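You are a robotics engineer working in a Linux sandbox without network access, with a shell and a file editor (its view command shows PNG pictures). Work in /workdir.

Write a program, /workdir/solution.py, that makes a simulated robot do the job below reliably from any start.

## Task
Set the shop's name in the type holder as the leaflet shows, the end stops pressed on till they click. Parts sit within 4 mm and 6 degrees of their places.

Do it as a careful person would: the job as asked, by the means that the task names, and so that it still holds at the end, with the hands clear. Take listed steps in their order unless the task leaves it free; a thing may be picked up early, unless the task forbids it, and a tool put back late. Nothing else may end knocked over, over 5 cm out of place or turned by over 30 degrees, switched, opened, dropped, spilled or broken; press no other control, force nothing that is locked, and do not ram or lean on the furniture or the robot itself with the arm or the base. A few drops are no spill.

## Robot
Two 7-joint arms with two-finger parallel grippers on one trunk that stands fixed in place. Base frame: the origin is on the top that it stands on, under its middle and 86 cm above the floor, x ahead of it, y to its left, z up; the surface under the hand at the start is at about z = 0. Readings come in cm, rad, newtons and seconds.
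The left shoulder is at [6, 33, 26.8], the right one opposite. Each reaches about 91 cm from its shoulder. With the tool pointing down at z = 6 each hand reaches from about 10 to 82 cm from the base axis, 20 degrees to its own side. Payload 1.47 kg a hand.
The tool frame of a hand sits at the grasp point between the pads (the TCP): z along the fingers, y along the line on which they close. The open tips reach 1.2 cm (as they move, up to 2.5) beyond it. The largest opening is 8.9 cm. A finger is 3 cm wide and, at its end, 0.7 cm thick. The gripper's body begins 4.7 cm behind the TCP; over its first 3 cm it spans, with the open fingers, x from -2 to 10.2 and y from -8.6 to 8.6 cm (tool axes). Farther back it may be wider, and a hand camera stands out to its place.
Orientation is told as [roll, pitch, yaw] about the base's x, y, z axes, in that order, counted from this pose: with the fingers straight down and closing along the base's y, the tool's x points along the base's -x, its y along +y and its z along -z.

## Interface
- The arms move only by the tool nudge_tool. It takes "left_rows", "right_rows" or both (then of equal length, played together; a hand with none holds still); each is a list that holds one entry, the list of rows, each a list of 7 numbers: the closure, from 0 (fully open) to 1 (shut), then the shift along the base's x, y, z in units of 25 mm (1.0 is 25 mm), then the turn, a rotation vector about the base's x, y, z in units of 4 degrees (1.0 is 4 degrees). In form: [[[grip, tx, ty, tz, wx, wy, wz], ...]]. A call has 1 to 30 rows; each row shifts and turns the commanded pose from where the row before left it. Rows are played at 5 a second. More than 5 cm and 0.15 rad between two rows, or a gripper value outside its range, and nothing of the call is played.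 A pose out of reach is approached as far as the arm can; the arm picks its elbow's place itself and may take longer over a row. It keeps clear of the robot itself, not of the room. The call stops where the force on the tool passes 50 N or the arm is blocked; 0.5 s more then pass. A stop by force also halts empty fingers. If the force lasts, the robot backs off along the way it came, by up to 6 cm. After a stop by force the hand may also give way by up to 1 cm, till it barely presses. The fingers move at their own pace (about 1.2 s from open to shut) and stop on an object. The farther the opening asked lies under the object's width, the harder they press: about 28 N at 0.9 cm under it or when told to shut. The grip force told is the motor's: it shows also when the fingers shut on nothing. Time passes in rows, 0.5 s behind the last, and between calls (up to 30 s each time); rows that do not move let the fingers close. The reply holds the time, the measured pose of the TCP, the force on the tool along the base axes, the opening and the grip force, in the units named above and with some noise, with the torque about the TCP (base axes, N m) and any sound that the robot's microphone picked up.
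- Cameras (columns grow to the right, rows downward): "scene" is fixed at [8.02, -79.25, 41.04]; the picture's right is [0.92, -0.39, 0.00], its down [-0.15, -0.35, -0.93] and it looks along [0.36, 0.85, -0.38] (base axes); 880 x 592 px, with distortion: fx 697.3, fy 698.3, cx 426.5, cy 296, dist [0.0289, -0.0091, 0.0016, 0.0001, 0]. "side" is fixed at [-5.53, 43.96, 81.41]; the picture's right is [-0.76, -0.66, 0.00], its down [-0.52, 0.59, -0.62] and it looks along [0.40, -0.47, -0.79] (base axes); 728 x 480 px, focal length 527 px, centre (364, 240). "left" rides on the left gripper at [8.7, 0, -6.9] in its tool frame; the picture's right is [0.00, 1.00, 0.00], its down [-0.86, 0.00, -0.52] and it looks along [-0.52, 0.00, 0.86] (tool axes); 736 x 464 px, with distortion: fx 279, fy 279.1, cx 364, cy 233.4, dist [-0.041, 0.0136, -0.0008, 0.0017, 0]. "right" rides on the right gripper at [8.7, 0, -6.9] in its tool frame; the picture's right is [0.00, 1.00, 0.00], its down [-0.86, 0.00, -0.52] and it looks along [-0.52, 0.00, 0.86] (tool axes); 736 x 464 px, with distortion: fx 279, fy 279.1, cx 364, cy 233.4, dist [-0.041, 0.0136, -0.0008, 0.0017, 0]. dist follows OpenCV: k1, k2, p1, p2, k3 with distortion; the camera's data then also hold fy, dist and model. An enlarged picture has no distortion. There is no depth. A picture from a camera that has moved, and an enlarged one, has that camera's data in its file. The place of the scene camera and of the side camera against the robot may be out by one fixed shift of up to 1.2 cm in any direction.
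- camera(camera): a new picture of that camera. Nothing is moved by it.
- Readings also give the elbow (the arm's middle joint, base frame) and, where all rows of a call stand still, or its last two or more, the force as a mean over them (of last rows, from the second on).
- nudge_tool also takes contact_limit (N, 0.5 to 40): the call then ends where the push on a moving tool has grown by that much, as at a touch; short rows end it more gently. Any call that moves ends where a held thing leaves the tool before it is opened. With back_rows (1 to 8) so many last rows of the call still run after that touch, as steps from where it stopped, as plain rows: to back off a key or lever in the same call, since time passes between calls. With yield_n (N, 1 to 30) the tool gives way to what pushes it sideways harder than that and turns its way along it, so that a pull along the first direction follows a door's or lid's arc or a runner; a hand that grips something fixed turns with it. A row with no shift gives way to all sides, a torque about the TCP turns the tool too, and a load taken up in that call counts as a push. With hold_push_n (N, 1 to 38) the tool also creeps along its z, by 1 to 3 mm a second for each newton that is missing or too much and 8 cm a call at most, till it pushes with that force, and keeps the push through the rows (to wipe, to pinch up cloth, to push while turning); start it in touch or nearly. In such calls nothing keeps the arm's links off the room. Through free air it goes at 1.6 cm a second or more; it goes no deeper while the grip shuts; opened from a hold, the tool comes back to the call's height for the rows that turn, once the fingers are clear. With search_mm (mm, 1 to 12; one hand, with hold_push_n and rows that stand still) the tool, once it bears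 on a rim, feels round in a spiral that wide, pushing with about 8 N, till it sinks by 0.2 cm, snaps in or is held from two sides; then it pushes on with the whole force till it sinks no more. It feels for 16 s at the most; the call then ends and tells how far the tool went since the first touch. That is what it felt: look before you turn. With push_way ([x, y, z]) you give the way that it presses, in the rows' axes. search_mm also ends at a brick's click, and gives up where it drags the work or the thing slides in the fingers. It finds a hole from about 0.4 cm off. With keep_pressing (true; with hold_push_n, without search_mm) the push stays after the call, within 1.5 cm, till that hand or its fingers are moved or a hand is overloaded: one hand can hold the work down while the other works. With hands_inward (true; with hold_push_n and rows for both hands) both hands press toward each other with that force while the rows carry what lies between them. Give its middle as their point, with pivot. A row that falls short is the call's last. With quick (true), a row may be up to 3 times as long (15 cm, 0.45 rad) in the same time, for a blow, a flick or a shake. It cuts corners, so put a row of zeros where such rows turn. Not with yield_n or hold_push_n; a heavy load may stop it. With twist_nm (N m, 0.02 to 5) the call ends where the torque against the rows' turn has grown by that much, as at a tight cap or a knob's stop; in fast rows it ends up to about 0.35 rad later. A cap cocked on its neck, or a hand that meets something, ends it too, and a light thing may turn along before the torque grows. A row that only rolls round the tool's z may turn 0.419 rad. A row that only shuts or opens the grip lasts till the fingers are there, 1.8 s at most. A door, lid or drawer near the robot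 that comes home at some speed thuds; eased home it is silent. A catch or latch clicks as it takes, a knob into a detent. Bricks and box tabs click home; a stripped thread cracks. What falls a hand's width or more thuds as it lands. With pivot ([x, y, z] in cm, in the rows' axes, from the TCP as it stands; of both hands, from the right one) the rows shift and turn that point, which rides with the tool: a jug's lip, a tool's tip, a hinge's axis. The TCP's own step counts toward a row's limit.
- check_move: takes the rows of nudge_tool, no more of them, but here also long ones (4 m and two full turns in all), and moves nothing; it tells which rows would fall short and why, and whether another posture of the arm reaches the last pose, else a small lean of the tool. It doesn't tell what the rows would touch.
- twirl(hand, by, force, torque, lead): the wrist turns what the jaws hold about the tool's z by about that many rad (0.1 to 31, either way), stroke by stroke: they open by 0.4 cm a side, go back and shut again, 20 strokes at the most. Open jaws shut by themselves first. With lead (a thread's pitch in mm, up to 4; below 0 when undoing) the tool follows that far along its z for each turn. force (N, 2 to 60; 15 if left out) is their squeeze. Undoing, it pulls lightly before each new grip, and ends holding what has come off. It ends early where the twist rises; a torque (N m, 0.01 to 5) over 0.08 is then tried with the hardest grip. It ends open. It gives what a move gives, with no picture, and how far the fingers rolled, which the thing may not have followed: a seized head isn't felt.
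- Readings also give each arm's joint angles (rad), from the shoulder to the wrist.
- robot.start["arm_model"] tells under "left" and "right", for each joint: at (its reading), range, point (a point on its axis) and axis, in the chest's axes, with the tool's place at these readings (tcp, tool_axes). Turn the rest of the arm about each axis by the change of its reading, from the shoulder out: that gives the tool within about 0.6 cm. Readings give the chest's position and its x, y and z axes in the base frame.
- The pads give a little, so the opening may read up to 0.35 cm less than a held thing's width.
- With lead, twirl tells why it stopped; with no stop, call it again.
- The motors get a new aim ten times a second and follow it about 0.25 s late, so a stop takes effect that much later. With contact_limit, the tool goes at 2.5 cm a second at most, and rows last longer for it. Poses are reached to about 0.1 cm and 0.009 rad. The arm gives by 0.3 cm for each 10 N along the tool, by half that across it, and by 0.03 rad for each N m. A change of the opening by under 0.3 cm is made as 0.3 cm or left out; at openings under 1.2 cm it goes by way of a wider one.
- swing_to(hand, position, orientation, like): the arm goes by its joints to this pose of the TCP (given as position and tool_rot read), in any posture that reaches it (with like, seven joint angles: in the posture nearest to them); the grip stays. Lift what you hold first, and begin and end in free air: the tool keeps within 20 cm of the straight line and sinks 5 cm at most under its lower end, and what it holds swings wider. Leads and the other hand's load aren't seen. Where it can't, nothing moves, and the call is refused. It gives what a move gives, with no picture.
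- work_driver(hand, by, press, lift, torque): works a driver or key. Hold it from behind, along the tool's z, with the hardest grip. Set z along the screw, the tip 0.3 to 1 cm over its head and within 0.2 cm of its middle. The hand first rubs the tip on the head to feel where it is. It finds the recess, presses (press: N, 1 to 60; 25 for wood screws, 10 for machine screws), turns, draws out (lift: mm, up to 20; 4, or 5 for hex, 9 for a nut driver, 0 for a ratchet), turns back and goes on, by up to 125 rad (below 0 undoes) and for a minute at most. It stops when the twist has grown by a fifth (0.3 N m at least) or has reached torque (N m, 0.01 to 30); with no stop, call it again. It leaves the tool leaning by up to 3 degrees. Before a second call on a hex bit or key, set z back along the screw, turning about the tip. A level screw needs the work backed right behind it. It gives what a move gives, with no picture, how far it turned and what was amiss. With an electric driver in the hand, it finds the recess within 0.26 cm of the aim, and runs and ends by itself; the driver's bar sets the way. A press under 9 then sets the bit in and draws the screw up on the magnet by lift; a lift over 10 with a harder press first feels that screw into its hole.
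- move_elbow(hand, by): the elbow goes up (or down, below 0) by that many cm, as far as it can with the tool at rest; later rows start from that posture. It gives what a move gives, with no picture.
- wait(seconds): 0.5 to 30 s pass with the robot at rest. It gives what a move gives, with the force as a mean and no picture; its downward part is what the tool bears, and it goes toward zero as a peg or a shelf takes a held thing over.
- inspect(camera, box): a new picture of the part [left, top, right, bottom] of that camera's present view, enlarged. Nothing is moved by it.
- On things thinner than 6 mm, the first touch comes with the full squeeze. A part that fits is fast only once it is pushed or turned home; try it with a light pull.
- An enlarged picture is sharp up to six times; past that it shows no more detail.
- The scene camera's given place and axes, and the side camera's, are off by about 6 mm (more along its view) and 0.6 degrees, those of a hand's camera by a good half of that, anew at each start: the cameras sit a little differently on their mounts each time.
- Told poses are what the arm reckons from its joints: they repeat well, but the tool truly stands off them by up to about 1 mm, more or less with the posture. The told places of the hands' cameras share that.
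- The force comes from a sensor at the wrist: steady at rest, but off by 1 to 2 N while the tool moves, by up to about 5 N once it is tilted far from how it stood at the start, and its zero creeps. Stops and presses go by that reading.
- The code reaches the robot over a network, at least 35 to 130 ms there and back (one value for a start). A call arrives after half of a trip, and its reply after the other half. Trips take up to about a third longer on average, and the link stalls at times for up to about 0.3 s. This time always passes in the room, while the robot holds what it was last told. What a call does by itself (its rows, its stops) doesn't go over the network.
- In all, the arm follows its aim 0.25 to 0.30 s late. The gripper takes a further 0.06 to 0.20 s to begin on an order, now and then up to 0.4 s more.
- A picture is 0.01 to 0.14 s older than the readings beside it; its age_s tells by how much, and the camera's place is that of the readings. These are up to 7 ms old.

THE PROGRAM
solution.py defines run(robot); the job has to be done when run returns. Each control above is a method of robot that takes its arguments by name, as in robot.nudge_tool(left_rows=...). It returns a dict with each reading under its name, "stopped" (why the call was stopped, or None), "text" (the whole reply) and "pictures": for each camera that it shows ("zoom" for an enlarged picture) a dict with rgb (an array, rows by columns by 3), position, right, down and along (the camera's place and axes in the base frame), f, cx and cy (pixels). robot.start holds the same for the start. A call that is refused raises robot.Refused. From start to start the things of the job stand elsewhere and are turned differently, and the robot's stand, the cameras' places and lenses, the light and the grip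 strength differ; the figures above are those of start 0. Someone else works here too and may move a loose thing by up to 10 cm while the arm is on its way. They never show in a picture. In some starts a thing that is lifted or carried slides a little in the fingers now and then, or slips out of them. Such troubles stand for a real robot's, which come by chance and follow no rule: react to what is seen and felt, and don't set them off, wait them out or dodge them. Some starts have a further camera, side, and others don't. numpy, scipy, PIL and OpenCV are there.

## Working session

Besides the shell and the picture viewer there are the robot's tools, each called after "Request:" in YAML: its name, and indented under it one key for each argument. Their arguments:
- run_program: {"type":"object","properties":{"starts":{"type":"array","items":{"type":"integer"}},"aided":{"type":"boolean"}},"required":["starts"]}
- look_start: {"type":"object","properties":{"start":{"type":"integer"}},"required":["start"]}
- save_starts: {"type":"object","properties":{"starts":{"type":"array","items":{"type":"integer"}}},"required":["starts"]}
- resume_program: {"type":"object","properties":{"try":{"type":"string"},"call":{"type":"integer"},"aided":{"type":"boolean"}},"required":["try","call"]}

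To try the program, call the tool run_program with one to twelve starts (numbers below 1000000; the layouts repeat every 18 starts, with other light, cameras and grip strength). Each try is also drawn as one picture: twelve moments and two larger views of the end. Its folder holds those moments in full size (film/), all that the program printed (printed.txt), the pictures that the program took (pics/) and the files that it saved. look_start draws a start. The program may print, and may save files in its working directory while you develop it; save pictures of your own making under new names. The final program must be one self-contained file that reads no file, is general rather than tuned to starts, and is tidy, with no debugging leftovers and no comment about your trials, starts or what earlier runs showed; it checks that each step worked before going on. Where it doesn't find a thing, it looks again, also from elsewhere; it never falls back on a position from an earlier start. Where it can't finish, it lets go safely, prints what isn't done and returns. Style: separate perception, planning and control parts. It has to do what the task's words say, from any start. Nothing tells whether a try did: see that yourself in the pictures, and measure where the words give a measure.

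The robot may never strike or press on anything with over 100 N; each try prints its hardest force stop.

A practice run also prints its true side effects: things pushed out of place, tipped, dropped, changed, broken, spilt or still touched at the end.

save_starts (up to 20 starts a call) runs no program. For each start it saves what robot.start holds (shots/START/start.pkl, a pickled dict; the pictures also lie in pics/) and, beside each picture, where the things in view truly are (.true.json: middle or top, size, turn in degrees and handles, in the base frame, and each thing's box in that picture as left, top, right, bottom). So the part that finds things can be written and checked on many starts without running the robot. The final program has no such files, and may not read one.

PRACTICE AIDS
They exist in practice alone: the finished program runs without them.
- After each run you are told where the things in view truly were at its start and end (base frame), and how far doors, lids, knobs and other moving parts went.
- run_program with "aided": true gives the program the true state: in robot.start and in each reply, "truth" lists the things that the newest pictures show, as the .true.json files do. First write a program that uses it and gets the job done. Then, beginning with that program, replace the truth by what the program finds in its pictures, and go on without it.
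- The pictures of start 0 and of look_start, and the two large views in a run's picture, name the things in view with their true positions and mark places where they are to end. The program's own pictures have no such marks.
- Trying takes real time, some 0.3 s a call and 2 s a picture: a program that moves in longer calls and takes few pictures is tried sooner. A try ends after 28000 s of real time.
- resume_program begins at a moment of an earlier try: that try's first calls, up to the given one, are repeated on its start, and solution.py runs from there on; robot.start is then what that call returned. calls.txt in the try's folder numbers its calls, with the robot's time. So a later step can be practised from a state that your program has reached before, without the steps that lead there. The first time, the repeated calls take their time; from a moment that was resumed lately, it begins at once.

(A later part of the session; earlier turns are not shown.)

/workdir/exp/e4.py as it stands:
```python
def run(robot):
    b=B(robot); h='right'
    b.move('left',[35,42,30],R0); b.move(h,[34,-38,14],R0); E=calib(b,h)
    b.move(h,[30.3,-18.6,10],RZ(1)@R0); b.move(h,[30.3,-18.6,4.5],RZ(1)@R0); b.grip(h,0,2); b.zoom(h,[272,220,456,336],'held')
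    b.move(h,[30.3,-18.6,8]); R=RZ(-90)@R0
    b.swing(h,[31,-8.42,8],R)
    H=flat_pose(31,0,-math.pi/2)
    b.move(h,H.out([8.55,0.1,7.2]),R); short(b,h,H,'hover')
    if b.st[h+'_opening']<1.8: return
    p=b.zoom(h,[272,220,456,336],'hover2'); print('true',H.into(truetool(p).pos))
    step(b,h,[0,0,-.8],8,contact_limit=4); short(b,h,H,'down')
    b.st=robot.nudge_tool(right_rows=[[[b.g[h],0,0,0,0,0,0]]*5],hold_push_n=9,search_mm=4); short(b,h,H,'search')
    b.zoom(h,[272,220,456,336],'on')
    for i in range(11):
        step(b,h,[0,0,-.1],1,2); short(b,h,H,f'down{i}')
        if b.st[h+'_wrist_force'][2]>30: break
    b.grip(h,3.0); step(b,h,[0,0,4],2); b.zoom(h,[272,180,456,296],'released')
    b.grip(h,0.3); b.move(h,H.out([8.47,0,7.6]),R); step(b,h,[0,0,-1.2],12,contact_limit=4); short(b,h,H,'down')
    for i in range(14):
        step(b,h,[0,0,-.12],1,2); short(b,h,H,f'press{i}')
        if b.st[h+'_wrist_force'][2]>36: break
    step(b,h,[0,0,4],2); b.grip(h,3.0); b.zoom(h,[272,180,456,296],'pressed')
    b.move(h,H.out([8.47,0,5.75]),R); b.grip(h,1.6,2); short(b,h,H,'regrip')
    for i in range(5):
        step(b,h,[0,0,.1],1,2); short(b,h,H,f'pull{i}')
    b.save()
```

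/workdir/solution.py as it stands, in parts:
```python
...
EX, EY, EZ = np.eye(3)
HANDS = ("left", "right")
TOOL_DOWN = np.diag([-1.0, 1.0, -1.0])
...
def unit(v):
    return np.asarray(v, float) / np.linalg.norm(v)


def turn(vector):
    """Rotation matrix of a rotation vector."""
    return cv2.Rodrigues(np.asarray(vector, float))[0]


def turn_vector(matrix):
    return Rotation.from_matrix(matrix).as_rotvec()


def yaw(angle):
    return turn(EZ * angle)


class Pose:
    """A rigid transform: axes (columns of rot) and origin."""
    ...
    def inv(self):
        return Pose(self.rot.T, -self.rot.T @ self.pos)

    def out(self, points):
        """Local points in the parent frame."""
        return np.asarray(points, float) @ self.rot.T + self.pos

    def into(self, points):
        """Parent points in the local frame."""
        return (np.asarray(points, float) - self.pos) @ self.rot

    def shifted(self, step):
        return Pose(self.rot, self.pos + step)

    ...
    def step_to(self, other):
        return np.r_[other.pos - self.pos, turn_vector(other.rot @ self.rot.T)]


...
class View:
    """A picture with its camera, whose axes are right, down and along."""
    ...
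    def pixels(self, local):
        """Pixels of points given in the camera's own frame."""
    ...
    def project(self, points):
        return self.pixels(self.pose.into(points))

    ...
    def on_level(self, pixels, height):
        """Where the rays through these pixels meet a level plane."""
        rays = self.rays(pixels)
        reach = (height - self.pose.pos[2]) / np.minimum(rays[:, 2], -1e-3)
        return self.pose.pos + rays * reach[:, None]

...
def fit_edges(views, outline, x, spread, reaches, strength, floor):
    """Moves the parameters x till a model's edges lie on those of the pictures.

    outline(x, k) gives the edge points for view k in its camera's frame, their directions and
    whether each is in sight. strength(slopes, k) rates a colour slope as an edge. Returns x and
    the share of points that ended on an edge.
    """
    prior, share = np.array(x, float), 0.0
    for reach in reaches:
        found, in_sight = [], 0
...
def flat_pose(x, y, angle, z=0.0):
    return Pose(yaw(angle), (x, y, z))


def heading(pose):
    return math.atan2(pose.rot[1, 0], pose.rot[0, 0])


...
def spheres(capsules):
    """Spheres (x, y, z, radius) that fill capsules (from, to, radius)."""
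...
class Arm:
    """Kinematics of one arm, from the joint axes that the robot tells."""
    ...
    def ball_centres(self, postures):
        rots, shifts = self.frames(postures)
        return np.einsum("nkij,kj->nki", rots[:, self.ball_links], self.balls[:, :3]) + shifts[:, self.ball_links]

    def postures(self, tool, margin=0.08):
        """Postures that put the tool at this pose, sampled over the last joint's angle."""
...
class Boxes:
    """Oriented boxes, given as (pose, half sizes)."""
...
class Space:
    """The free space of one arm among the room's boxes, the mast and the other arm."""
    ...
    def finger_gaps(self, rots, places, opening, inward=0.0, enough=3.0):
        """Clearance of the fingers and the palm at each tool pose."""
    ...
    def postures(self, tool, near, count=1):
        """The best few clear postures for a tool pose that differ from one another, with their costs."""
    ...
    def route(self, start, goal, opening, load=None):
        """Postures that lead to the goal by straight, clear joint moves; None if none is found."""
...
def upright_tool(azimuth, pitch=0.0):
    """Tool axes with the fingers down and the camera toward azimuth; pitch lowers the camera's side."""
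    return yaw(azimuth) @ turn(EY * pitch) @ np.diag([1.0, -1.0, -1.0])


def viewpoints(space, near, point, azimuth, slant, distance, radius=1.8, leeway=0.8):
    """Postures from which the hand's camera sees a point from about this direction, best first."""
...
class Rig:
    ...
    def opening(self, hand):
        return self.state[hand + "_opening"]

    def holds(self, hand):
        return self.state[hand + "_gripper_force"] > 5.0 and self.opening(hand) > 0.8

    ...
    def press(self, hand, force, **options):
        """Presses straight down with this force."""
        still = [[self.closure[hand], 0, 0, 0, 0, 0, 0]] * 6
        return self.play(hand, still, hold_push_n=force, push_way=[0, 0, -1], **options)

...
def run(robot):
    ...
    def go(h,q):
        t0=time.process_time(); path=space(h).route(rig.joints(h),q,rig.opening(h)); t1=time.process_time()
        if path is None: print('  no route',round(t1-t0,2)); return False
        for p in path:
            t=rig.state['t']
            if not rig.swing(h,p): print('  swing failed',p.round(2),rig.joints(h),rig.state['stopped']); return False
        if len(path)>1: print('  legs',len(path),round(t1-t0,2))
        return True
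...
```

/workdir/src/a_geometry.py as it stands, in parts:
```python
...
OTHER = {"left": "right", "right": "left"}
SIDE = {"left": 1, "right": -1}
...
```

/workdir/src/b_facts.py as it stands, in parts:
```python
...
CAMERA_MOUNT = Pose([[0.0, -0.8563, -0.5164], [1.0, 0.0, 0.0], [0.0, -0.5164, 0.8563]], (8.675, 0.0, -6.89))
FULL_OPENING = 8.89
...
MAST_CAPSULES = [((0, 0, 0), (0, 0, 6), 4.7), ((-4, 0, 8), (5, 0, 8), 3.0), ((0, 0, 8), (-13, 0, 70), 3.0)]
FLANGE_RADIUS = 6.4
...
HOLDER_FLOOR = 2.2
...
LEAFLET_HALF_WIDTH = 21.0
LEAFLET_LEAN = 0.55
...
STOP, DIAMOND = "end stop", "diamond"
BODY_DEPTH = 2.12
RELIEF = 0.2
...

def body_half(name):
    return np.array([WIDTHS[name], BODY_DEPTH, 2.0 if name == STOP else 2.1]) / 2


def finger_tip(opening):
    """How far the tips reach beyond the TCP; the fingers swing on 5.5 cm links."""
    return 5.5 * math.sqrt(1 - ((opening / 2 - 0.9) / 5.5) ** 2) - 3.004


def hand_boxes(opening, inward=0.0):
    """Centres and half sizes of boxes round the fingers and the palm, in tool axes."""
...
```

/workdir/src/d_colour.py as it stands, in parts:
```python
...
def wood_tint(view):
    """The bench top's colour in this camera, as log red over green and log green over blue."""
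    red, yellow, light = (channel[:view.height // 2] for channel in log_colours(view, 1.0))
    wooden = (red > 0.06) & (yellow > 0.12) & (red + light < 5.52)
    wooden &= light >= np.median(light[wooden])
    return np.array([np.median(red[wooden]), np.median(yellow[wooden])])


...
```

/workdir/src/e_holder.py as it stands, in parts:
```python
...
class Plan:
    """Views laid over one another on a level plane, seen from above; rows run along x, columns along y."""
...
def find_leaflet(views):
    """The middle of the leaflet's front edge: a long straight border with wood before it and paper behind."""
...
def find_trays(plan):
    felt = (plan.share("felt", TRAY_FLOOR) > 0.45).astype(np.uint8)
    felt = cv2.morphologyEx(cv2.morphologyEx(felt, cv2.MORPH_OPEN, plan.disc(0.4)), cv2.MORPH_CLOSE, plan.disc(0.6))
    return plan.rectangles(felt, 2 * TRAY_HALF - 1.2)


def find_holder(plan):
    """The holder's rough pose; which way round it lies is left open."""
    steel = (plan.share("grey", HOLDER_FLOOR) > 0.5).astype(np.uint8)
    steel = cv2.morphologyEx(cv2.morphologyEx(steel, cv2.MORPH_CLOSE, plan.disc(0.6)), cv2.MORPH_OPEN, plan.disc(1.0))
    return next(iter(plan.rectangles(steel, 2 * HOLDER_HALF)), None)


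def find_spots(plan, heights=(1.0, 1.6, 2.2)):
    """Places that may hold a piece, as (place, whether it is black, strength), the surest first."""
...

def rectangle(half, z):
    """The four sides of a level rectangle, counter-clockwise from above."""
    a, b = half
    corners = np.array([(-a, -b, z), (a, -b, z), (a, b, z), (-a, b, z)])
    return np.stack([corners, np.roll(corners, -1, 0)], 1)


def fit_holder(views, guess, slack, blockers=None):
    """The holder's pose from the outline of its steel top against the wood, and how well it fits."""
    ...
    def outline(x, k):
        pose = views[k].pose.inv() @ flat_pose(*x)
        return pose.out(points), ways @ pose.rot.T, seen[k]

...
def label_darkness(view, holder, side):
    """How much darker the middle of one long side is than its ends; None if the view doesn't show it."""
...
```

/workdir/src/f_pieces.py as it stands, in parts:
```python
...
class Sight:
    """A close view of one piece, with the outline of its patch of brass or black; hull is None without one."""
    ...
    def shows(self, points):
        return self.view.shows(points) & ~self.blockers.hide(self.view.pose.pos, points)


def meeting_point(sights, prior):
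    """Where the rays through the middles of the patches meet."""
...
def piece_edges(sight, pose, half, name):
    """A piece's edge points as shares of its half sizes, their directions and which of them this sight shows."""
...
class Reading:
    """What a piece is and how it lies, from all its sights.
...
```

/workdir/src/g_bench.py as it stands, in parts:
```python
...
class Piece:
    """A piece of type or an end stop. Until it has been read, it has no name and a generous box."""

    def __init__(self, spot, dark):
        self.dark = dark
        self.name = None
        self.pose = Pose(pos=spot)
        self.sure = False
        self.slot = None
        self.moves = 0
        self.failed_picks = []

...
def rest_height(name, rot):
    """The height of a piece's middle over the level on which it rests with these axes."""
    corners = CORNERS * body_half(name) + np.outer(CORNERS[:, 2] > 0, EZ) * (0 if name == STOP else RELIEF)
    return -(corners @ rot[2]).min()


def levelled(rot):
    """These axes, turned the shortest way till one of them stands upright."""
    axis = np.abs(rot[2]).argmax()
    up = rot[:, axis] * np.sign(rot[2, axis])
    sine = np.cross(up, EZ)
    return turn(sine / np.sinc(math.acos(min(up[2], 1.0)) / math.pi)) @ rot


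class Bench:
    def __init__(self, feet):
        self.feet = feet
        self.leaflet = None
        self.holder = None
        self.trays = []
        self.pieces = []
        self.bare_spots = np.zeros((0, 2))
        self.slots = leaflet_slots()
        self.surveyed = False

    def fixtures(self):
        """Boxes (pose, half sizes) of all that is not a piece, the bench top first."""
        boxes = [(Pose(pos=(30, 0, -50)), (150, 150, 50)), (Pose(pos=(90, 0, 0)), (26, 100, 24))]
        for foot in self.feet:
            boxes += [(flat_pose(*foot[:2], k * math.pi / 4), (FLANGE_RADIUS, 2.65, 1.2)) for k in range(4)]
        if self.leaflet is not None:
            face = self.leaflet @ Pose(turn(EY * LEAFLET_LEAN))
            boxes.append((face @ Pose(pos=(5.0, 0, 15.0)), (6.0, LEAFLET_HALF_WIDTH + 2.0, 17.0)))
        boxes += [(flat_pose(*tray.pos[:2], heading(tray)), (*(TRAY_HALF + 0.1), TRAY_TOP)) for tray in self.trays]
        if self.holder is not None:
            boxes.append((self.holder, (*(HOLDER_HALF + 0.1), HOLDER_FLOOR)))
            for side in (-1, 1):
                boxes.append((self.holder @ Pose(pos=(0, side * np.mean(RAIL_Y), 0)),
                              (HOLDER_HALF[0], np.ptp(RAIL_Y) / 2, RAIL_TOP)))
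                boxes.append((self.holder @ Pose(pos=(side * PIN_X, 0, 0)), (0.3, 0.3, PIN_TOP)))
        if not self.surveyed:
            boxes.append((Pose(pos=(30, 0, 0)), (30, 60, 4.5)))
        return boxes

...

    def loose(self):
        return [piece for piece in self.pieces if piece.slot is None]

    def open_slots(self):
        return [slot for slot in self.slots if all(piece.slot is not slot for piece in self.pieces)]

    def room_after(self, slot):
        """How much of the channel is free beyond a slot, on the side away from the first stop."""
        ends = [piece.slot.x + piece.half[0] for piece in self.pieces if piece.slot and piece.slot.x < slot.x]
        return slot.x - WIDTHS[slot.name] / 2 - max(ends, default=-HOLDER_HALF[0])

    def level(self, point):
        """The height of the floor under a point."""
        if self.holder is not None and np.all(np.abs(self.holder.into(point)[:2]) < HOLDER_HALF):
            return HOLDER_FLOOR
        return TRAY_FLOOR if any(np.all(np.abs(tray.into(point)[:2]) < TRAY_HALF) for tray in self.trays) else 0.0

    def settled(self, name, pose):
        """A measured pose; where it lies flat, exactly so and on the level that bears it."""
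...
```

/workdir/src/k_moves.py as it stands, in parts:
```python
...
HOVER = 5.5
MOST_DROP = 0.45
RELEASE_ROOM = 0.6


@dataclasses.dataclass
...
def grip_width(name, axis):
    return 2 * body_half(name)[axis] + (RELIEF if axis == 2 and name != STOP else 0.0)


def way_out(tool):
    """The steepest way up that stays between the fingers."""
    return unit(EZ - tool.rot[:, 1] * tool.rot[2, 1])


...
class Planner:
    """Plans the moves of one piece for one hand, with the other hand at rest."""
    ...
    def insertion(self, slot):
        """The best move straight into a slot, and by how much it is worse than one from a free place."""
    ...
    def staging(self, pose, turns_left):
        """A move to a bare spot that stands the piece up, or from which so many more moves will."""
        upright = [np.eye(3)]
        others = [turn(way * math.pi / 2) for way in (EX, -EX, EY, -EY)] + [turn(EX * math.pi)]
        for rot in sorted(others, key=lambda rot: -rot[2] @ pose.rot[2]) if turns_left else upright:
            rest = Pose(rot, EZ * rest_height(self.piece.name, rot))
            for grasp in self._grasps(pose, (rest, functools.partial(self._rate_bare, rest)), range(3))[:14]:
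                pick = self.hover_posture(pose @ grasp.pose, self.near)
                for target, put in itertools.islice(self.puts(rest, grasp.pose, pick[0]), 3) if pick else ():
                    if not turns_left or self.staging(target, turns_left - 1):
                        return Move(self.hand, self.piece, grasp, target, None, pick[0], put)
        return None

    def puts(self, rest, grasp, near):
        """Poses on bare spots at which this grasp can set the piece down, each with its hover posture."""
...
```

```bash
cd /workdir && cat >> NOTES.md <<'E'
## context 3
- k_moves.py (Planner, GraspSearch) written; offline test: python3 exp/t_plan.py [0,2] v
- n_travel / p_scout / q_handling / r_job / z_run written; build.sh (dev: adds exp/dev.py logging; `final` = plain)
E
python3 - <<'E'
def sub(f,a,b):
    s=open(f).read(); assert s.count(a)==1,(f,a,s.count(a)); open(f,'w').write(s.replace(a,b))
sub('src/k_moves.py','''            rest = Pose(rot, EZ * rest_height(self.piece.name, rot))
''','''            if abs(rot[2] @ pose.rot[2]) < 0.5:
                rot = rot @ turn(SET_DOWN_LEAN * unit(np.cross(pose.rot[2], rot[2])))
            rest = Pose(rot, EZ * rest_height(self.piece.name, rot))
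''')
sub('src/k_moves.py','self.staging(target, turns_left - 1)','self.staging(fallen_flat(self.piece.name, target), turns_left - 1)')
sub('src/k_moves.py','RELEASE_ROOM = 0.6\n','RELEASE_ROOM = 0.6\nSET_DOWN_LEAN = 0.3\n')
sub('src/g_bench.py','''class Bench:
''','''def fallen_flat(name, pose):
    """Where a piece comes to rest that is let go leaning a little on the bench top."""
    rot = levelled(pose.rot)
    return Pose(rot, np.r_[pose.pos[:2], rest_height(name, rot)])


class Bench:
''')
sub('src/e_holder.py','''def rectangle(half, z):''','''def find_bare_spots(plan):
    """Places (x, y) with plain bench top all round."""
    disc = plan.disc(4.5).astype(np.float32)
    wood = cv2.filter2D(plan.share("wood", 0.0), -1, disc / disc.sum(), borderType=cv2.BORDER_CONSTANT)
    return plan.xy[::10, ::10][wood[::10, ::10] > 0.8]


def rectangle(half, z):''')
E
cat > src/m_rig.py <<'E'


# --------------------------------------------------------------------------
# Control: the robot's controls in terms of poses
# --------------------------------------------------------------------------

class Setback(Exception):
    """A step didn't go as planned; the job looks again and carries on."""


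class Rig:
    def __init__(self, robot):
        self.robot = robot
        self.state = robot.start
        chest = np.array(self.state["chest position"])
        self.arms = {hand: Arm(self.state["arm_model"][hand], chest) for hand in HANDS}
        self.aim = {hand: self.tool(hand) for hand in HANDS}
        self.closure = dict.fromkeys(HANDS, 0.0)
        self.mount_error = {hand: Pose() for hand in HANDS}
        self.wood = {hand: wood_tint(View(self.state["pictures"][hand])) for hand in HANDS}
        self.first_views = {hand: self._view(hand, self.state["pictures"][hand]) for hand in HANDS}
        self.clicks = 0

    def tool(self, hand):
        rot = Rotation.from_euler("xyz", self.state[hand + "_tool_rot"]).as_matrix() @ TOOL_DOWN
        return Pose(rot, self.state[hand + "_position"])

    def joints(self, hand):
        return np.array(self.state[hand + "_joint angles"])

    def opening(self, hand):
        return self.state[hand + "_opening"]

    def holds(self, hand):
        return self.state[hand + "_gripper_force"] > 5.0 and self.opening(hand) > 0.8

    def _call(self, control, **arguments):
        self.state = getattr(self.robot, control)(**arguments)
        heard = str(self.state.get("heard"))
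        self.clicks += "snap" in heard or "click" in heard
        return self.state

    def swing(self, hand, posture):
        """A straight joint move; False if it was refused, was stopped or ended in another posture."""
        tool = self.arms[hand].tool(posture)
        angles = Rotation.from_matrix(tool.rot @ TOOL_DOWN).as_euler("xyz")
        try:
            self._call("swing_to", hand=hand, position=tool.pos.tolist(), orientation=angles.tolist(),
                       like=posture.tolist())
        except self.robot.Refused:
            return False
        self.aim[hand] = self.tool(hand) if self.state["stopped"] else tool
        return not self.state["stopped"] and np.abs(self.joints(hand) - posture).max() < 0.35

    def rows(self, hand, goal, stride):
        step = self.aim[hand].step_to(goal)
        count = min(30, int(max(np.linalg.norm(step[:3]) / stride, np.linalg.norm(step[3:]) / 0.1)) + 1)
        return [[self.closure[hand], *(step[:3] / 2.5 / count), *(np.degrees(step[3:]) / 4 / count)]] * count

    def play(self, hand, rows, goal=None, **options):
        """Plays rows that lead to the goal; returns why they were stopped, if they were."""
        stopped = self._call("nudge_tool", **{hand + "_rows": [np.array(rows, float).tolist()]}, **options)["stopped"]
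        reached = goal is not None and not stopped and np.linalg.norm(self.tool(hand).pos - goal.pos) < 0.3
        self.aim[hand] = goal if reached else self.tool(hand)
        return stopped

    def move(self, hand, goal, stride=1.5, **options):
        return self.play(hand, self.rows(hand, goal, stride), goal, **options)

    def shift(self, hand, step, stride=1.5, **options):
        return self.move(hand, self.aim[hand].shifted(step), stride, **options)

    def press(self, hand, force, **options):
        """Presses straight down with this force."""
        still = [[self.closure[hand], 0, 0, 0, 0, 0, 0]] * 6
        return self.play(hand, still, hold_push_n=force, push_way=[0, 0, -1], **options)

    def grip(self, hand, opening):
        closure = float(np.clip(1 - opening / FULL_OPENING, 0, 1))
        if closure != self.closure[hand]:
            self.closure[hand] = closure
            self.play(hand, [[closure, 0, 0, 0, 0, 0, 0]] * 2, self.aim[hand])

    def _view(self, hand, picture):
        """A hand camera's picture, with the parts of the robot that may hide things in it."""
        centres, halves = hand_boxes(self.opening(hand))
        fingers = Boxes([(self.tool(hand) @ Pose(pos=centre), half + 0.12) for centre, half in zip(centres[2:], halves[2:])])
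        links = [spheres(MAST_CAPSULES)]
        for owner, arm in self.arms.items():
            balls = np.c_[arm.ball_centres(self.joints(owner))[0], arm.balls[:, 3] + 0.5]
            links.append(balls[arm.ball_links < (6 if owner == hand else 8)])
        links.append(np.c_[self.tool(OTHER[hand]).out([(0, y, -2) for y in (-4, 0, 4)]), np.full(3, 5.0)])
        return View(picture, self.mount_error[hand], self.wood[hand], fingers, np.vstack(links))

    def picture(self, hand):
        return self._view(hand, self._call("camera", camera=hand)["pictures"][hand])

    def enlarged(self, hand, box):
        reply = self._call("inspect", camera=hand, box=[int(round(v)) for v in box])
        return self._view(hand, reply["pictures"]["zoom"])

    def close_up(self, hand, point, radius):
        """An enlarged picture of the ball round this point."""
        lens = self.first_views[hand]
        local = (self.tool(hand) @ CAMERA_MOUNT @ self.mount_error[hand]).into(point)
        size = np.array([lens.width, lens.height], float)
        half = size / 2 * np.clip(2 * radius * lens.focal[0] / local[2] / lens.height, 1 / 6, 1)
        middle = np.clip(lens.pixels(local), half, size - half)
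        return self.enlarged(hand, [*(middle - half), *(middle + half)])
E
cat > src/n_travel.py <<'E'


class Travel:
    """Moves an arm through the free space, with the other one at rest."""

    def __init__(self, rig, bench):
        self.rig, self.bench = rig, bench
        self.rest = {}

    def space(self, hand, without=None):
        other = OTHER[hand]
        return Space(self.rig.arms[hand], self.bench.boxes(without), self.rig.arms[other],
                     self.rest.get(other, self.rig.joints(other)))

    def go(self, hand, posture, piece=None, held=None):
        """Swings to a posture; held is the pose of the carried piece in the tool. Tells whether it got there."""
        other = OTHER[hand]
        if other in self.rest and np.abs(self.rig.joints(other) - self.rest[other]).max() > 0.4:
            self.park(other)
        return self._follow_route(hand, posture, piece, held)

    def reach(self, hand, tool):
        options = self.space(hand).postures(tool, self.rig.joints(hand), 3)
        return any(self.go(hand, posture) for posture, _ in options)

    def park(self, hand):
        """Brings an arm to its rest, out to its own side; where no way is found, from higher up."""
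        rig = self.rig
        for _ in range(4):
            if hand in self.rest:
                options = [self.rest[hand]]
            else:
                tool = Pose(upright_tool(math.pi), (33, 52 * SIDE[hand], 24))
                options = [posture for posture, _ in self.space(hand).postures(tool, rig.joints(hand), 3)]
            for posture in options:
                if self._follow_route(hand, posture):
                    self.rest[hand] = posture
                    return
            rig.shift(hand, 4 * EZ + 2 * EY * SIDE[hand], contact_limit=8)
        raise Setback(f"the {hand} arm found no way to its rest")

    def _follow_route(self, hand, posture, piece=None, held=None):
        rig, other = self.rig, OTHER[hand]
        space = Space(rig.arms[hand], self.bench.boxes(piece), rig.arms[other], rig.joints(other))
        path = space.route(rig.joints(hand), posture, rig.opening(hand), piece and (held, piece.half + RELIEF))
        for leg in path or ():
            arrived = rig.swing(hand, leg)
            if piece is not None and not rig.holds(hand):
                raise Setback(f"the {piece.name} slipped out on the way")
            if not arrived:
                return False
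        return path is not None
E
cat > src/p_scout.py <<'E'


# --------------------------------------------------------------------------
# Control: looking
# --------------------------------------------------------------------------

class Scout:
    """Takes the pictures and keeps the bench up to date."""

    # Camera places (x, y) for the left hand, each with the side of the hand that the camera is on.
    STATIONS = (((25, 46), math.pi / 2), ((36, 28), 0.0), ((25, 5), -math.pi / 2), ((19, 17), math.pi))
    GOOD_FIT = 0.55

    def __init__(self, rig, bench, travel):
        self.rig, self.bench, self.travel = rig, bench, travel
        self.surveys = 0

    def calibrate(self, hand):
        """Finds how the hand's camera sits, from pictures of the fingers over a plain background."""
        rig, best = self.rig, (0.0, Pose())
        for x, y in ((38, 44), (40, 30), (28, 50), (40, 14), (24, 10)):
            if not self.travel.reach(hand, Pose(upright_tool(math.pi, -0.3), (x, y * SIDE[hand], 13))):
                continue
            views, openings = [], []
            for opening, box in ((3.0, (272, 250, 456, 366)), (FULL_OPENING, (131, 255, 315, 371)),
                                 (FULL_OPENING, (413, 255, 597, 371))):
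                rig.grip(hand, opening)
                views.append(rig.enlarged(hand, box))
                openings.append(rig.opening(hand))
            error, share = fit_mount_error(views, openings)
            best = max(best, (share, error), key=lambda item: item[0])
            if share > 0.95:
                break
        rig.mount_error[hand] = best[1]

    def survey(self):
        """Looks over the whole bench, then reads whatever is not where it was known to be."""
        bench, views = self.bench, []
        for hand in HANDS:
            self.rig.grip(hand, FULL_OPENING)
            for (x, y), azimuth in self.STATIONS:
                veer = (0.0, 0.5, -0.5)[self.surveys % 3]
                rot = upright_tool(SIDE[hand] * (azimuth + veer), -0.15)
                eye = np.array([x + 4 * abs(veer), SIDE[hand] * (y + 6 * veer), 33])
                if self.travel.reach(hand, Pose(rot, eye - rot @ CAMERA_MOUNT.pos)):
                    views.append(self.rig.picture(hand))
        self.surveys += 1
        bench.leaflet = bench.leaflet or find_leaflet(views)
        plan = Plan(views, (0, 54), (-62, 62), Boxes(bench.fixtures(tall_only=True)))
        bench.trays = max(find_trays(plan), bench.trays, key=len)
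        bench.bare_spots = find_bare_spots(plan)
        rough = bench.holder or find_holder(plan)
        if rough is None:
            raise Setback("the type holder wasn't found")
        spots = [spot for spot in find_spots(plan) if not bench.in_line(spot[0])]
        unread = self._note_spots([spot for spot in spots if spot[2] > 1.35])
        if bench.holder is None:
            self._locate_holder(rough)
        for piece in unread:
            self.read(piece)
        for spot in spots:
            if spot[2] <= 1.35 and len(bench.pieces) < PIECE_COUNT:
                for piece in self._note_spots([spot], complete=False):
                    self.read(piece)

    def _note_spots(self, spots, complete=True):
        """Adds a piece for each spot that none explains; returns them with the pieces that no spot shows."""
        bench = self.bench
        unread = [piece for piece in bench.loose() if piece.name is None or complete]
        for place, dark, _ in spots:
            known = [piece for piece in bench.loose()
                     if piece.dark == dark and np.linalg.norm(piece.pose.pos[:2] - place[:2]) < 1.5]
            unread = [piece for piece in unread if piece not in known or piece.name is None]
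            if not known:
                bench.pieces.append(Piece(np.r_[place[:2], bench.level(place) + 1.1], dark))
                unread.append(bench.pieces[-1])
        return sorted(unread, key=lambda piece: piece.pose.pos[1])

    def _locate_holder(self, rough):
        """Fits the holder from both long sides and tells them apart by the label."""
        bench, views = self.bench, []
        bench.holder, bench.surveyed = rough, True
        for attempt, azimuth in enumerate(heading(rough) + np.array([0.5, -0.5, 0.3, -0.7, 0.7, -0.3]) * math.pi):
            view = self._look(rough.pos + 2.5 * EZ, azimuth, 0.6 + 0.1 * (attempt // 2), 27, 9.5, clear=3.0)
            views += [view] if view else []
            if attempt % 2 and views:
                holder, share = fit_holder(views, rough, 0.5, Boxes(bench.boxes_above(1.5)))
                shades = [[shade for view in views if (shade := label_darkness(view, holder, side)) is not None]
                          for side in (-1, 1)]
                votes = sum(sign * (np.median(seen) - 0.22) for sign, seen in zip((1, -1), shades) if seen)
                if share > 0.5 and abs(votes) > (0.25 if attempt < 5 else 0.08):
                    bench.holder = holder @ Pose(yaw(0.0 if votes > 0 else math.pi))
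                    return
        bench.holder, bench.surveyed = None, False
        raise Setback("the type holder's pose wasn't made out")

    def _look(self, point, azimuth, slant, distance, radius, piece=None, clear=1.8, leeway=0.8):
        """A close-up of a point from about this direction, by the nearer hand if it can; else None."""
        for hand in sorted(HANDS, key=lambda hand: -SIDE[hand] * point[1]):
            options = viewpoints(self.travel.space(hand, piece), self.rig.joints(hand), point, azimuth, slant,
                                 distance, clear, leeway)
            for posture in itertools.islice(options, 4):
                self.rig.grip(hand, FULL_OPENING)
                if self.travel.go(hand, posture):
                    return self.rig.close_up(hand, point, radius)
        return None

    def _sight(self, view, piece, place=None):
        place = piece.pose.pos if place is None else place
        return Sight(view, place, piece.dark, Boxes(self.bench.boxes(piece)[1:]))

    def read(self, piece):
        """Measures and names a piece from several sides; it is struck off if it isn't there."""
        bench, sights, reading, misses = self.bench, [], None, 0
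        place, slant = piece.pose.pos, 0.85 if piece.dark else 0.72
        count = 4 if piece.dark else 3
        first = math.pi + 0.7 * piece.moves + 0.9 * len(piece.failed_picks)
        for k in range(count + 3):
            azimuth, lean, leeway = first + 2 * math.pi * (k + 0.5 * (k >= count)) / count, slant, 0.8
            if reading is not None and not reading.sure and abs(reading.wanted[2]) < 0.6:
                wanted = reading.wanted
                azimuth, lean, leeway = math.atan2(wanted[1], wanted[0]) + 0.4 * (k % 3 - 1), 1.05, 0.5
            view = self._look(place, azimuth, lean, 22, 2.8, piece, leeway=leeway)
            sight = view and self._sight(view, piece, place)
            if sight and sight.hull is not None:
                sights.append(sight)
                place = meeting_point(sights, place) if sights[1:] else view.on_level(sight.middle, place[2])[0]
            elif sight:
                misses += 1
                if misses > len(sights) + 1:
                    break
            if k >= count - 1 and sights[1:]:
                reading = Reading(sights, place, piece.dark)
                if reading.sure and reading.share > 0.7:
                    break
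        others = [other for other in bench.pieces if other is not piece and other.name is not None]
        if (reading is None or reading.share < self.GOOD_FIT
                or any(np.linalg.norm(other.pose.pos - reading.pose.pos) < 1.0 for other in others)):
            bench.pieces.remove(piece)
            return False
        piece.name, piece.sure = reading.name, reading.sure
        piece.pose = bench.settled(reading.name, reading.pose)
        return True

    def refit(self, hand, piece, pose, slack, freedom, axes=np.eye(3)):
        """A piece's pose from one picture taken where the hand is, or None if it isn't about at this pose."""
        sight = self._sight(self.rig.close_up(hand, pose.pos, 2.4), piece, pose.pos)
        if sight.hull is None:
            return None
        fits = [fit_box([sight], pose, piece.half, piece.name, reach, shift_spread=0.01, freedom=freedom, axes=axes)
                for reach in (slack / 2, slack)]
        pose = max(fits, key=lambda fit: fit[2])[0]
        pose, _, share = fit_box([sight], pose, piece.half, piece.name, 0.1, shift_spread=0.01, freedom=freedom, axes=axes)
        return pose if share > self.GOOD_FIT else None

    def holder_from(self, hand, point):
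        """The holder's pose as this hand sees it in its present posture."""
        bench = self.bench
        view = self.rig.close_up(hand, np.r_[point[:2], HOLDER_FLOOR], 7.0)
        holder, share = fit_holder([view], bench.holder, 0.2, Boxes(bench.boxes_above(1.5)))
        return holder if share > 0.5 else bench.holder
E
cat > src/q_handling.py <<'E'


# --------------------------------------------------------------------------
# Control: handling the pieces
# --------------------------------------------------------------------------

class Handling:
    """Carries out moves. While a piece is in a hand, load is that hand, the piece and its pose in the tool."""

    def __init__(self, rig, bench, travel, scout):
        self.rig, self.bench, self.travel, self.scout = rig, bench, travel, scout
        self.hand = self.piece = self.held = None

    def carry_out(self, move):
        self._pick(move)
        if not self.travel.go(self.hand, move.put_posture, self.piece, self.held):
            raise Setback(f"no way was found for the {self.piece.name}")
        self._look_at_load()
        if move.slot is None:
            self._set_down(move.target)
        else:
            self._insert(move)

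    def _pose(self):
        return self.rig.tool(self.hand) @ self.held

    def _check_load(self):
        if not self.rig.holds(self.hand):
            raise Setback(f"the {self.piece.name} slipped out")

    def _bring(self, pose, stride, limit):
        """Moves the held piece to a pose; tells whether it touched something on the way."""
        stopped = self.rig.move(self.hand, pose @ self.held.inv(), stride, contact_limit=limit)
        self._check_load()
        return bool(stopped)

    def _pick(self, move):
        rig, hand, piece, grasp = self.rig, move.hand, move.piece, move.grasp
        if not self.travel.go(hand, move.pick_posture):
            piece.failed_picks.append(piece.pose @ grasp.pose)
            raise Setback(f"no way was found to the {piece.name}")
        rig.grip(hand, grasp.opening)
        seen = self.scout.refit(hand, piece, piece.pose, 0.4, (1, 1, 0.05, 0.02, 0.02, 0.3))
        if seen is None:
            piece.failed_picks.append(piece.pose @ grasp.pose)
            self.scout.read(piece)
            raise Setback(f"the {piece.name} isn't where it was seen")
        piece.pose = seen
        tool = seen @ grasp.pose
        up = way_out(tool)
        blocked = rig.move(hand, tool.shifted(3.0 * up), 0.5, contact_limit=6) or rig.move(hand, tool, 0.2, contact_limit=4)
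        if np.linalg.norm(rig.tool(hand).pos - tool.pos) < (0.2 if blocked else 0.3):
            self.held = rig.tool(hand).inv() @ seen
            rig.grip(hand, 0.0)
            if rig.holds(hand) and self._width_fits(hand, piece, grasp):
                self.hand, self.piece = hand, piece
                piece.moves += 1
                piece.failed_picks = []
                rig.shift(hand, HOVER * up, 0.8)
                self._check_load()
                return
            rig.grip(hand, grasp.opening)
        piece.failed_picks.append(tool)
        rig.shift(hand, HOVER * up, 0.8)
        self.scout.read(piece)
        raise Setback(f"the fingers didn't get round the {piece.name}")

    def _width_fits(self, hand, piece, grasp):
        return abs(self.rig.opening(hand) + 0.04 - grip_width(piece.name, grasp.axis)) < 0.2

    def _look_at_load(self):
        """Finds how the piece sits between the fingers."""
        tool, piece = self.rig.tool(self.hand), self.piece
        up, closing = way_out(tool), tool.rot[:, 1]
        piece.pose = self._pose()
        seen = self.scout.refit(self.hand, piece, piece.pose, 0.5, (0.4, 0.1, 1, 0.02, 0.4, 0.02),
                                np.column_stack([np.cross(closing, up), closing, up]))
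        self._check_load()
        if seen is None:
            raise Setback(f"the {piece.name} sits askew in the fingers")
        self.held = tool.inv() @ seen

    def _let_go(self, room):
        rig, hand = self.rig, self.hand
        self.piece.pose = self._pose()
        rig.grip(hand, rig.opening(hand) + room)
        self.hand = self.piece = self.held = None
        rig.shift(hand, way_out(rig.tool(hand)) * HOVER, 0.8)

    def _set_down(self, target):
        piece = self.piece
        if not self._bring(target.shifted(1.5 * EZ), 0.5, 6):
            self._bring(target.shifted(-0.6 * EZ), 0.12, 3)
        self._let_go(1.6)
        piece.pose = fallen_flat(piece.name, piece.pose)
        self.scout.read(piece)

    def _insert(self, move):
        rig, bench, hand, piece, slot = self.rig, self.bench, self.hand, self.piece, move.slot
        holder = self.scout.holder_from(hand, move.target.pos)
        target = holder @ bench.holder.inv() @ move.target
        along = holder.rot[:, 0]
        drop = least_drop(self.travel.space(hand, piece), move.target @ self.held.inv())
        if drop is None:
            raise Setback(f"the {piece.name} has slid too far in the fingers")
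        gap = 0.0 if piece.name == STOP else min(0.3, bench.room_after(slot) / 2)
        entry = target.shifted(-gap * along)
        self._bring(entry.shifted(2.8 * EZ), 0.5, 6)
        self._bring(entry.shifted((drop or -0.25) * EZ), 0.13, 3)
        if piece.name == STOP:
            self._press_on(target)
        else:
            self._feel_in(target.pos[2] + drop)
            if gap > 0.12:
                rig.shift(hand, 0.1 * EZ)
                self._bring(self._pose().shifted((gap + 0.5) * along), 0.08, 3)
            self._let_go(RELEASE_ROOM)
        piece.slot, piece.pose = slot, move.target
        self._check_seat(hand, piece, target)

    def _feel_in(self, height):
        """Works the held piece into the channel where it has come to bear on a rail or a neighbour."""
        for reach in (2.5, 2, 4):
            if self._pose().pos[2] < height + 0.3:
                return
            self.rig.press(self.hand, 5, search_mm=reach)
            self._check_load()
        if self._pose().pos[2] > height + 0.3:
            raise Setback(f"the {self.piece.name} didn't go into the channel")

    def _press_on(self, target):
        """Feels the held stop onto its pin and presses it till it clicks."""
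        rig, hand, piece, clicks = self.rig, self.hand, self.piece, self.rig.clicks
        for reach in (3, 5):
            rig.press(hand, 9, search_mm=reach)
            self._check_load()
            if rig.clicks > clicks or self._pose().pos[2] < target.pos[2] + 0.55:
                break
        else:
            raise Setback("the end stop didn't find its pin")
        if rig.clicks == clicks:
            rig.press(hand, 16)
        self._let_go(RELEASE_ROOM)
        if rig.clicks == clicks:
            self._push_home(hand, piece, clicks)

    def _push_home(self, hand, piece, clicks):
        """Presses on top of a stop with the shut fingertips."""
        rig = self.rig
        rig.grip(hand, 0.0)
        tool = Pose(levelled(rig.tool(hand).rot), piece.pose.pos + EZ * (piece.half[2] + finger_tip(0.0)))
        rig.move(hand, tool.shifted(1.0 * EZ), 0.5, contact_limit=6)
        rig.move(hand, tool.shifted(-0.8 * EZ), 0.12, contact_limit=4)
        for force in (24, 31, 38, 38):
            if rig.clicks == clicks:
                rig.press(hand, force)
        rig.move(hand, tool.shifted(3.5 * EZ), 0.8)
        rig.grip(hand, 3.0)
        if rig.clicks == clicks:
            self.scout.read(piece)
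            raise Setback("the end stop didn't click")

    def _check_seat(self, hand, piece, target):
        seen = self.scout.refit(hand, piece, target, 0.3, (0.3, 0.1, 1, 0.2, 0.2, 0.05), target.rot)
        if seen is None or abs(seen.pos[2] - target.pos[2]) > 0.4 or seen.rot[2, 2] < math.cos(0.08):
            piece.slot = None
            self.scout.read(piece)
            raise Setback(f"the {piece.name} doesn't sit in its place")

    def put_away(self):
        """After a setback: sets a piece that is still held down on a bare spot, or strikes off a lost one."""
        rig, hand, piece = self.rig, self.hand, self.piece
        if piece is None:
            return
        try:
            if self._pose().pos[2] < 7.0:
                rig.shift(hand, way_out(rig.tool(hand)) * (8.0 - self._pose().pos[2]), 0.8)
            self._check_load()
            planner = Planner(hand, self.travel.space(hand, piece), rig.joints(hand), self.bench, piece)
            rot = levelled(self._pose().rot)
            for target, posture in planner.puts(Pose(rot, EZ * rest_height(piece.name, rot)), self.held.inv(), planner.near):
                if self.travel.go(hand, posture, piece, self.held):
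                    self._set_down(target)
                    return
            self._set_down(fallen_flat(piece.name, self._pose()))
        except Setback:
            self.bench.pieces.remove(piece)
            self.hand = self.piece = self.held = None
            rig.grip(hand, 3.0)
E
cat > src/r_job.py <<'E'


# --------------------------------------------------------------------------
# The job
# --------------------------------------------------------------------------

class Job:
    MOST_SETBACKS = 30

    def __init__(self, robot):
        self.rig = Rig(robot)
        self.bench = Bench([arm.shoulder for arm in self.rig.arms.values()])
        self.travel = Travel(self.rig, self.bench)
        self.scout = Scout(self.rig, self.bench, self.travel)
        self.handling = Handling(self.rig, self.bench, self.travel, self.scout)

    def run(self):
        self.prepare()
        for _ in range(self.MOST_SETBACKS):
            try:
                while self.bench.open_slots():
                    self.step(self.bench.open_slots()[0])
                break
            except Setback as setback:
                self.recover(setback)
        self.finish()

    def prepare(self):
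        self.bench.leaflet = find_leaflet(list(self.rig.first_views.values()))
        for hand in sorted(HANDS, key=lambda hand: -SIDE[hand] * self.rig.tool(hand).pos[1]):
            self.travel.park(hand)
        for hand in HANDS:
            self.scout.calibrate(hand)

    def step(self, slot):
        """One move toward filling a slot."""
        pieces = [piece for piece in self.bench.loose() if piece.name == slot.name]
        if not pieces:
            self.scout.survey()
            if all(piece.name != slot.name for piece in self.bench.loose()):
                raise Setback(f"no {slot.name} was found")
            return
        piece = max(pieces, key=lambda piece: (piece.face_up, -len(piece.failed_picks), piece.moves, piece.pose.rot[2, 2]))
        move = best_move(self.planners(piece), slot)
        if move is None:
            self.scout.read(piece)
            raise Setback(f"no way was found to take the {slot.name}")
        self.handling.carry_out(move)

    def planners(self, piece):
        hands = sorted(HANDS, key=lambda hand: -SIDE[hand] * piece.pose.pos[1])
        return [Planner(hand, self.travel.space(hand, piece), self.rig.joints(hand), self.bench, piece) for hand in hands]

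    def recover(self, setback):
        print(f"Trying again: {setback}.")
        self.handling.put_away()

    def finish(self):
        for hand in HANDS:
            self.travel.park(hand)
        missing = [slot.name for slot in self.bench.open_slots()]
        print("Not set: " + ", ".join(missing) + "." if missing else "The name is set and both end stops have clicked.")
E
cat > src/z_run.py <<'E'


def run(robot):
    Job(robot).run()
E
cat >> src/k_moves.py <<'E'


def best_move(planners, slot):
    """The next move for a piece: into its slot if a good grasp allows it, else to a bare spot."""
    piece, direct, excess = planners[0].piece, None, math.inf
    for planner in planners if piece.face_up else ():
        direct, excess = min((direct, excess), planner.insertion(slot), key=lambda option: option[1])
        if excess < 2.5:
            break
    if direct is not None and (excess < 3.2 or piece.moves > 1):
        return direct
    stagings = (planner.staging(piece.pose, turns) for turns in range(3) for planner in planners)
    return next(filter(None, stagings), direct)


def least_drop(space, tool):
    """How far above this pose the tool must stay for the fingers to keep clear; None if that is too far."""
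    drops = np.arange(0.0, MOST_DROP + 0.12, 0.05)
    gaps = space.finger_gaps(np.tile(tool.rot, (len(drops), 1, 1)), tool.pos + drops[:, None] * EZ,
                             BODY_DEPTH + RELEASE_ROOM, 0.5)
    return next((drop for drop, gap in zip(drops, gaps) if gap > min(0.08, gaps.max() - 0.01) > -0.05), None)
E
python3 - <<'E'
def sub(f,a,b):
    s=open(f).read(); assert s.count(a)==1,(f,a,s.count(a)); open(f,'w').write(s.replace(a,b))
sub('src/g_bench.py','''    def fixtures(self):
        """Boxes (pose, half sizes) of all that is not a piece, the bench top first."""
        boxes = [(Pose(pos=(30, 0, -50)), (150, 150, 50)), (Pose(pos=(90, 0, 0)), (26, 100, 24))]
        for foot in self.feet:
            boxes += [(flat_pose(*foot[:2], k * math.pi / 4), (FLANGE_RADIUS, 2.65, 1.2)) for k in range(4)]
        if self.leaflet is not None:
            face = self.leaflet @ Pose(turn(EY * LEAFLET_LEAN))
            boxes.append((face @ Pose(pos=(5.0, 0, 15.0)), (6.0, LEAFLET_HALF_WIDTH + 2.0, 17.0)))
''','''    def backdrop(self):
        """Boxes (pose, half sizes) of the leaflet and of all that stands behind it."""
        boxes = [(Pose(pos=(90, 0, 0)), (26, 100, 24))]
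        if self.leaflet is not None:
            face = self.leaflet @ Pose(turn(EY * LEAFLET_LEAN))
            boxes.append((face @ Pose(pos=(5.0, 0, 15.0)), (6.0, LEAFLET_HALF_WIDTH + 2.0, 17.0)))
        return boxes

    def fixtures(self):
        """Boxes of all that is not a piece, the bench top first."""
        boxes = [(Pose(pos=(30, 0, -50)), (150, 150, 50)), *self.backdrop()]
        for foot in self.feet:
            boxes += [(flat_pose(*foot[:2], k * math.pi / 4), (FLANGE_RADIUS, 2.65, 1.2)) for k in range(4)]
''')
sub('src/g_bench.py','''    def loose(self):''','''    def blockers(self):
        """What may hide the holder's outline."""
        return Boxes(self.backdrop() + [piece.box() for piece in self.pieces])

    def in_line(self, point):
        """Whether a spot seen from above may be a piece that is already set."""
        return any(piece.slot and np.linalg.norm(piece.pose.pos[:2] - point[:2]) < 2.2 for piece in self.pieces)

    def loose(self):''')
s=open('src/p_scout.py').read().replace('Boxes(bench.fixtures(tall_only=True))','Boxes(bench.backdrop())').replace('Boxes(bench.boxes_above(1.5))','bench.blockers()')
open('src/p_scout.py','w').write(s)
sub('src/b_facts.py','\n\n\ndef body_half','\nPIECE_COUNT = 13\n\n\ndef body_half')
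sub('src/q_handling.py','While a piece is in a hand, load is that hand, the piece and its pose in the tool.','While a piece is in a hand, held is its pose in that tool.')
E
cat > exp/dev.py <<'E'


# ---------------- development wrapper (never part of the final program) ----------------
import pickle, time, traceback, re
np.set_printoptions(precision=2,suppress=True,linewidth=200)
_print=print
class Dev: rig=None; n=0; pic=0; truth={}; job=None; last=None
def print(*a,**k):
    with open('out.txt','a') as f: _print('[%d t%.0f]'%(Dev.n,Dev.rig.state['t'] if Dev.rig else 0),*a,**k,file=f)
    if a and isinstance(a[0],str) and a[0].startswith(('Trying','Not set','The name')): _print(*a)
def dev_wrap(cls,name,after=None,before=None):
    old=getattr(cls,name)
    def new(self,*a,**k):
        if before: before(self,*a,**k)
        r=old(self,*a,**k)
        if after: after(self,r,*a,**k)
        return r
    setattr(cls,name,new)
def dev_call(self,r,control,**k):
    Dev.n+=1
    for t in r.get('truth') or []: Dev.truth[(t['name'],tuple(t['centre']))]=t
    if control in('camera','inspect'): Dev.last=r.get('truth'); Dev.pic=Dev.n; return
    h=k.get('hand') or ('left' if 'left_rows' in k else 'right')
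    opts={a:b for a,b in k.items() if a in('contact_limit','hold_push_n','search_mm')}
    extra=[l for l in r['text'].split('\n') if not re.match(r'(t|left_|right_|chest)[\w ]*:',l) and l.strip()] if 'search_mm' in k else ''
    tl=self.tool(h)
    print('   ',control[:5],h[0],opts or '',tl.pos,'F',np.array(r[h+'_wrist_force']),'op',r[h+'_opening'],r[h+'_gripper_force'],r['stopped'] or '',r.get('heard') or '',extra or '')
dev_wrap(Rig,'_call',dev_call,lambda self,*a,**k:setattr(Dev,'rig',self))
def dev_truth(pos):
    if not Dev.last: return ''
    t=min(Dev.last,key=lambda t:np.linalg.norm(t['centre']-pos))
    return '| truth %s err %s yaw %s tilt %s'%(t['name'],pos-t['centre'],t['yaw'],t['tilt'])
def dev_pose(p,name): return '%s yaw %.1f tilt %.1f %s'%(p.pos,math.degrees(heading(p)),math.degrees(math.acos(min(1,p.rot[2,2]))),dev_truth(p.out(EZ*(0 if name==STOP else .1))))
dev_wrap(Reading,'__init__',lambda s,r,sights,*a:print('  reading',len(sights),s.name,'share %.2f margin %.1f'%(s.share,s.margin),s.sure,dev_pose(s.pose,s.name)))
dev_wrap(Scout,'read',lambda s,r,p:print('READ',r,p.name,p.sure,dev_pose(p.pose,p.name)))
dev_wrap(Scout,'calibrate',lambda s,r,h:print('CALIB',h,s.rig.mount_error[h].pos,turn_vector(s.rig.mount_error[h].rot)*1000))
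dev_wrap(Scout,'survey',lambda s,r:print('SURVEYED',[p.name for p in s.bench.loose()],len(s.bench.trays),len(s.bench.bare_spots)),lambda s:print('SURVEY'))
dev_wrap(Scout,'_locate_holder',lambda s,r,h:print('HOLDER',s.bench.holder.pos,math.degrees(heading(s.bench.holder))))
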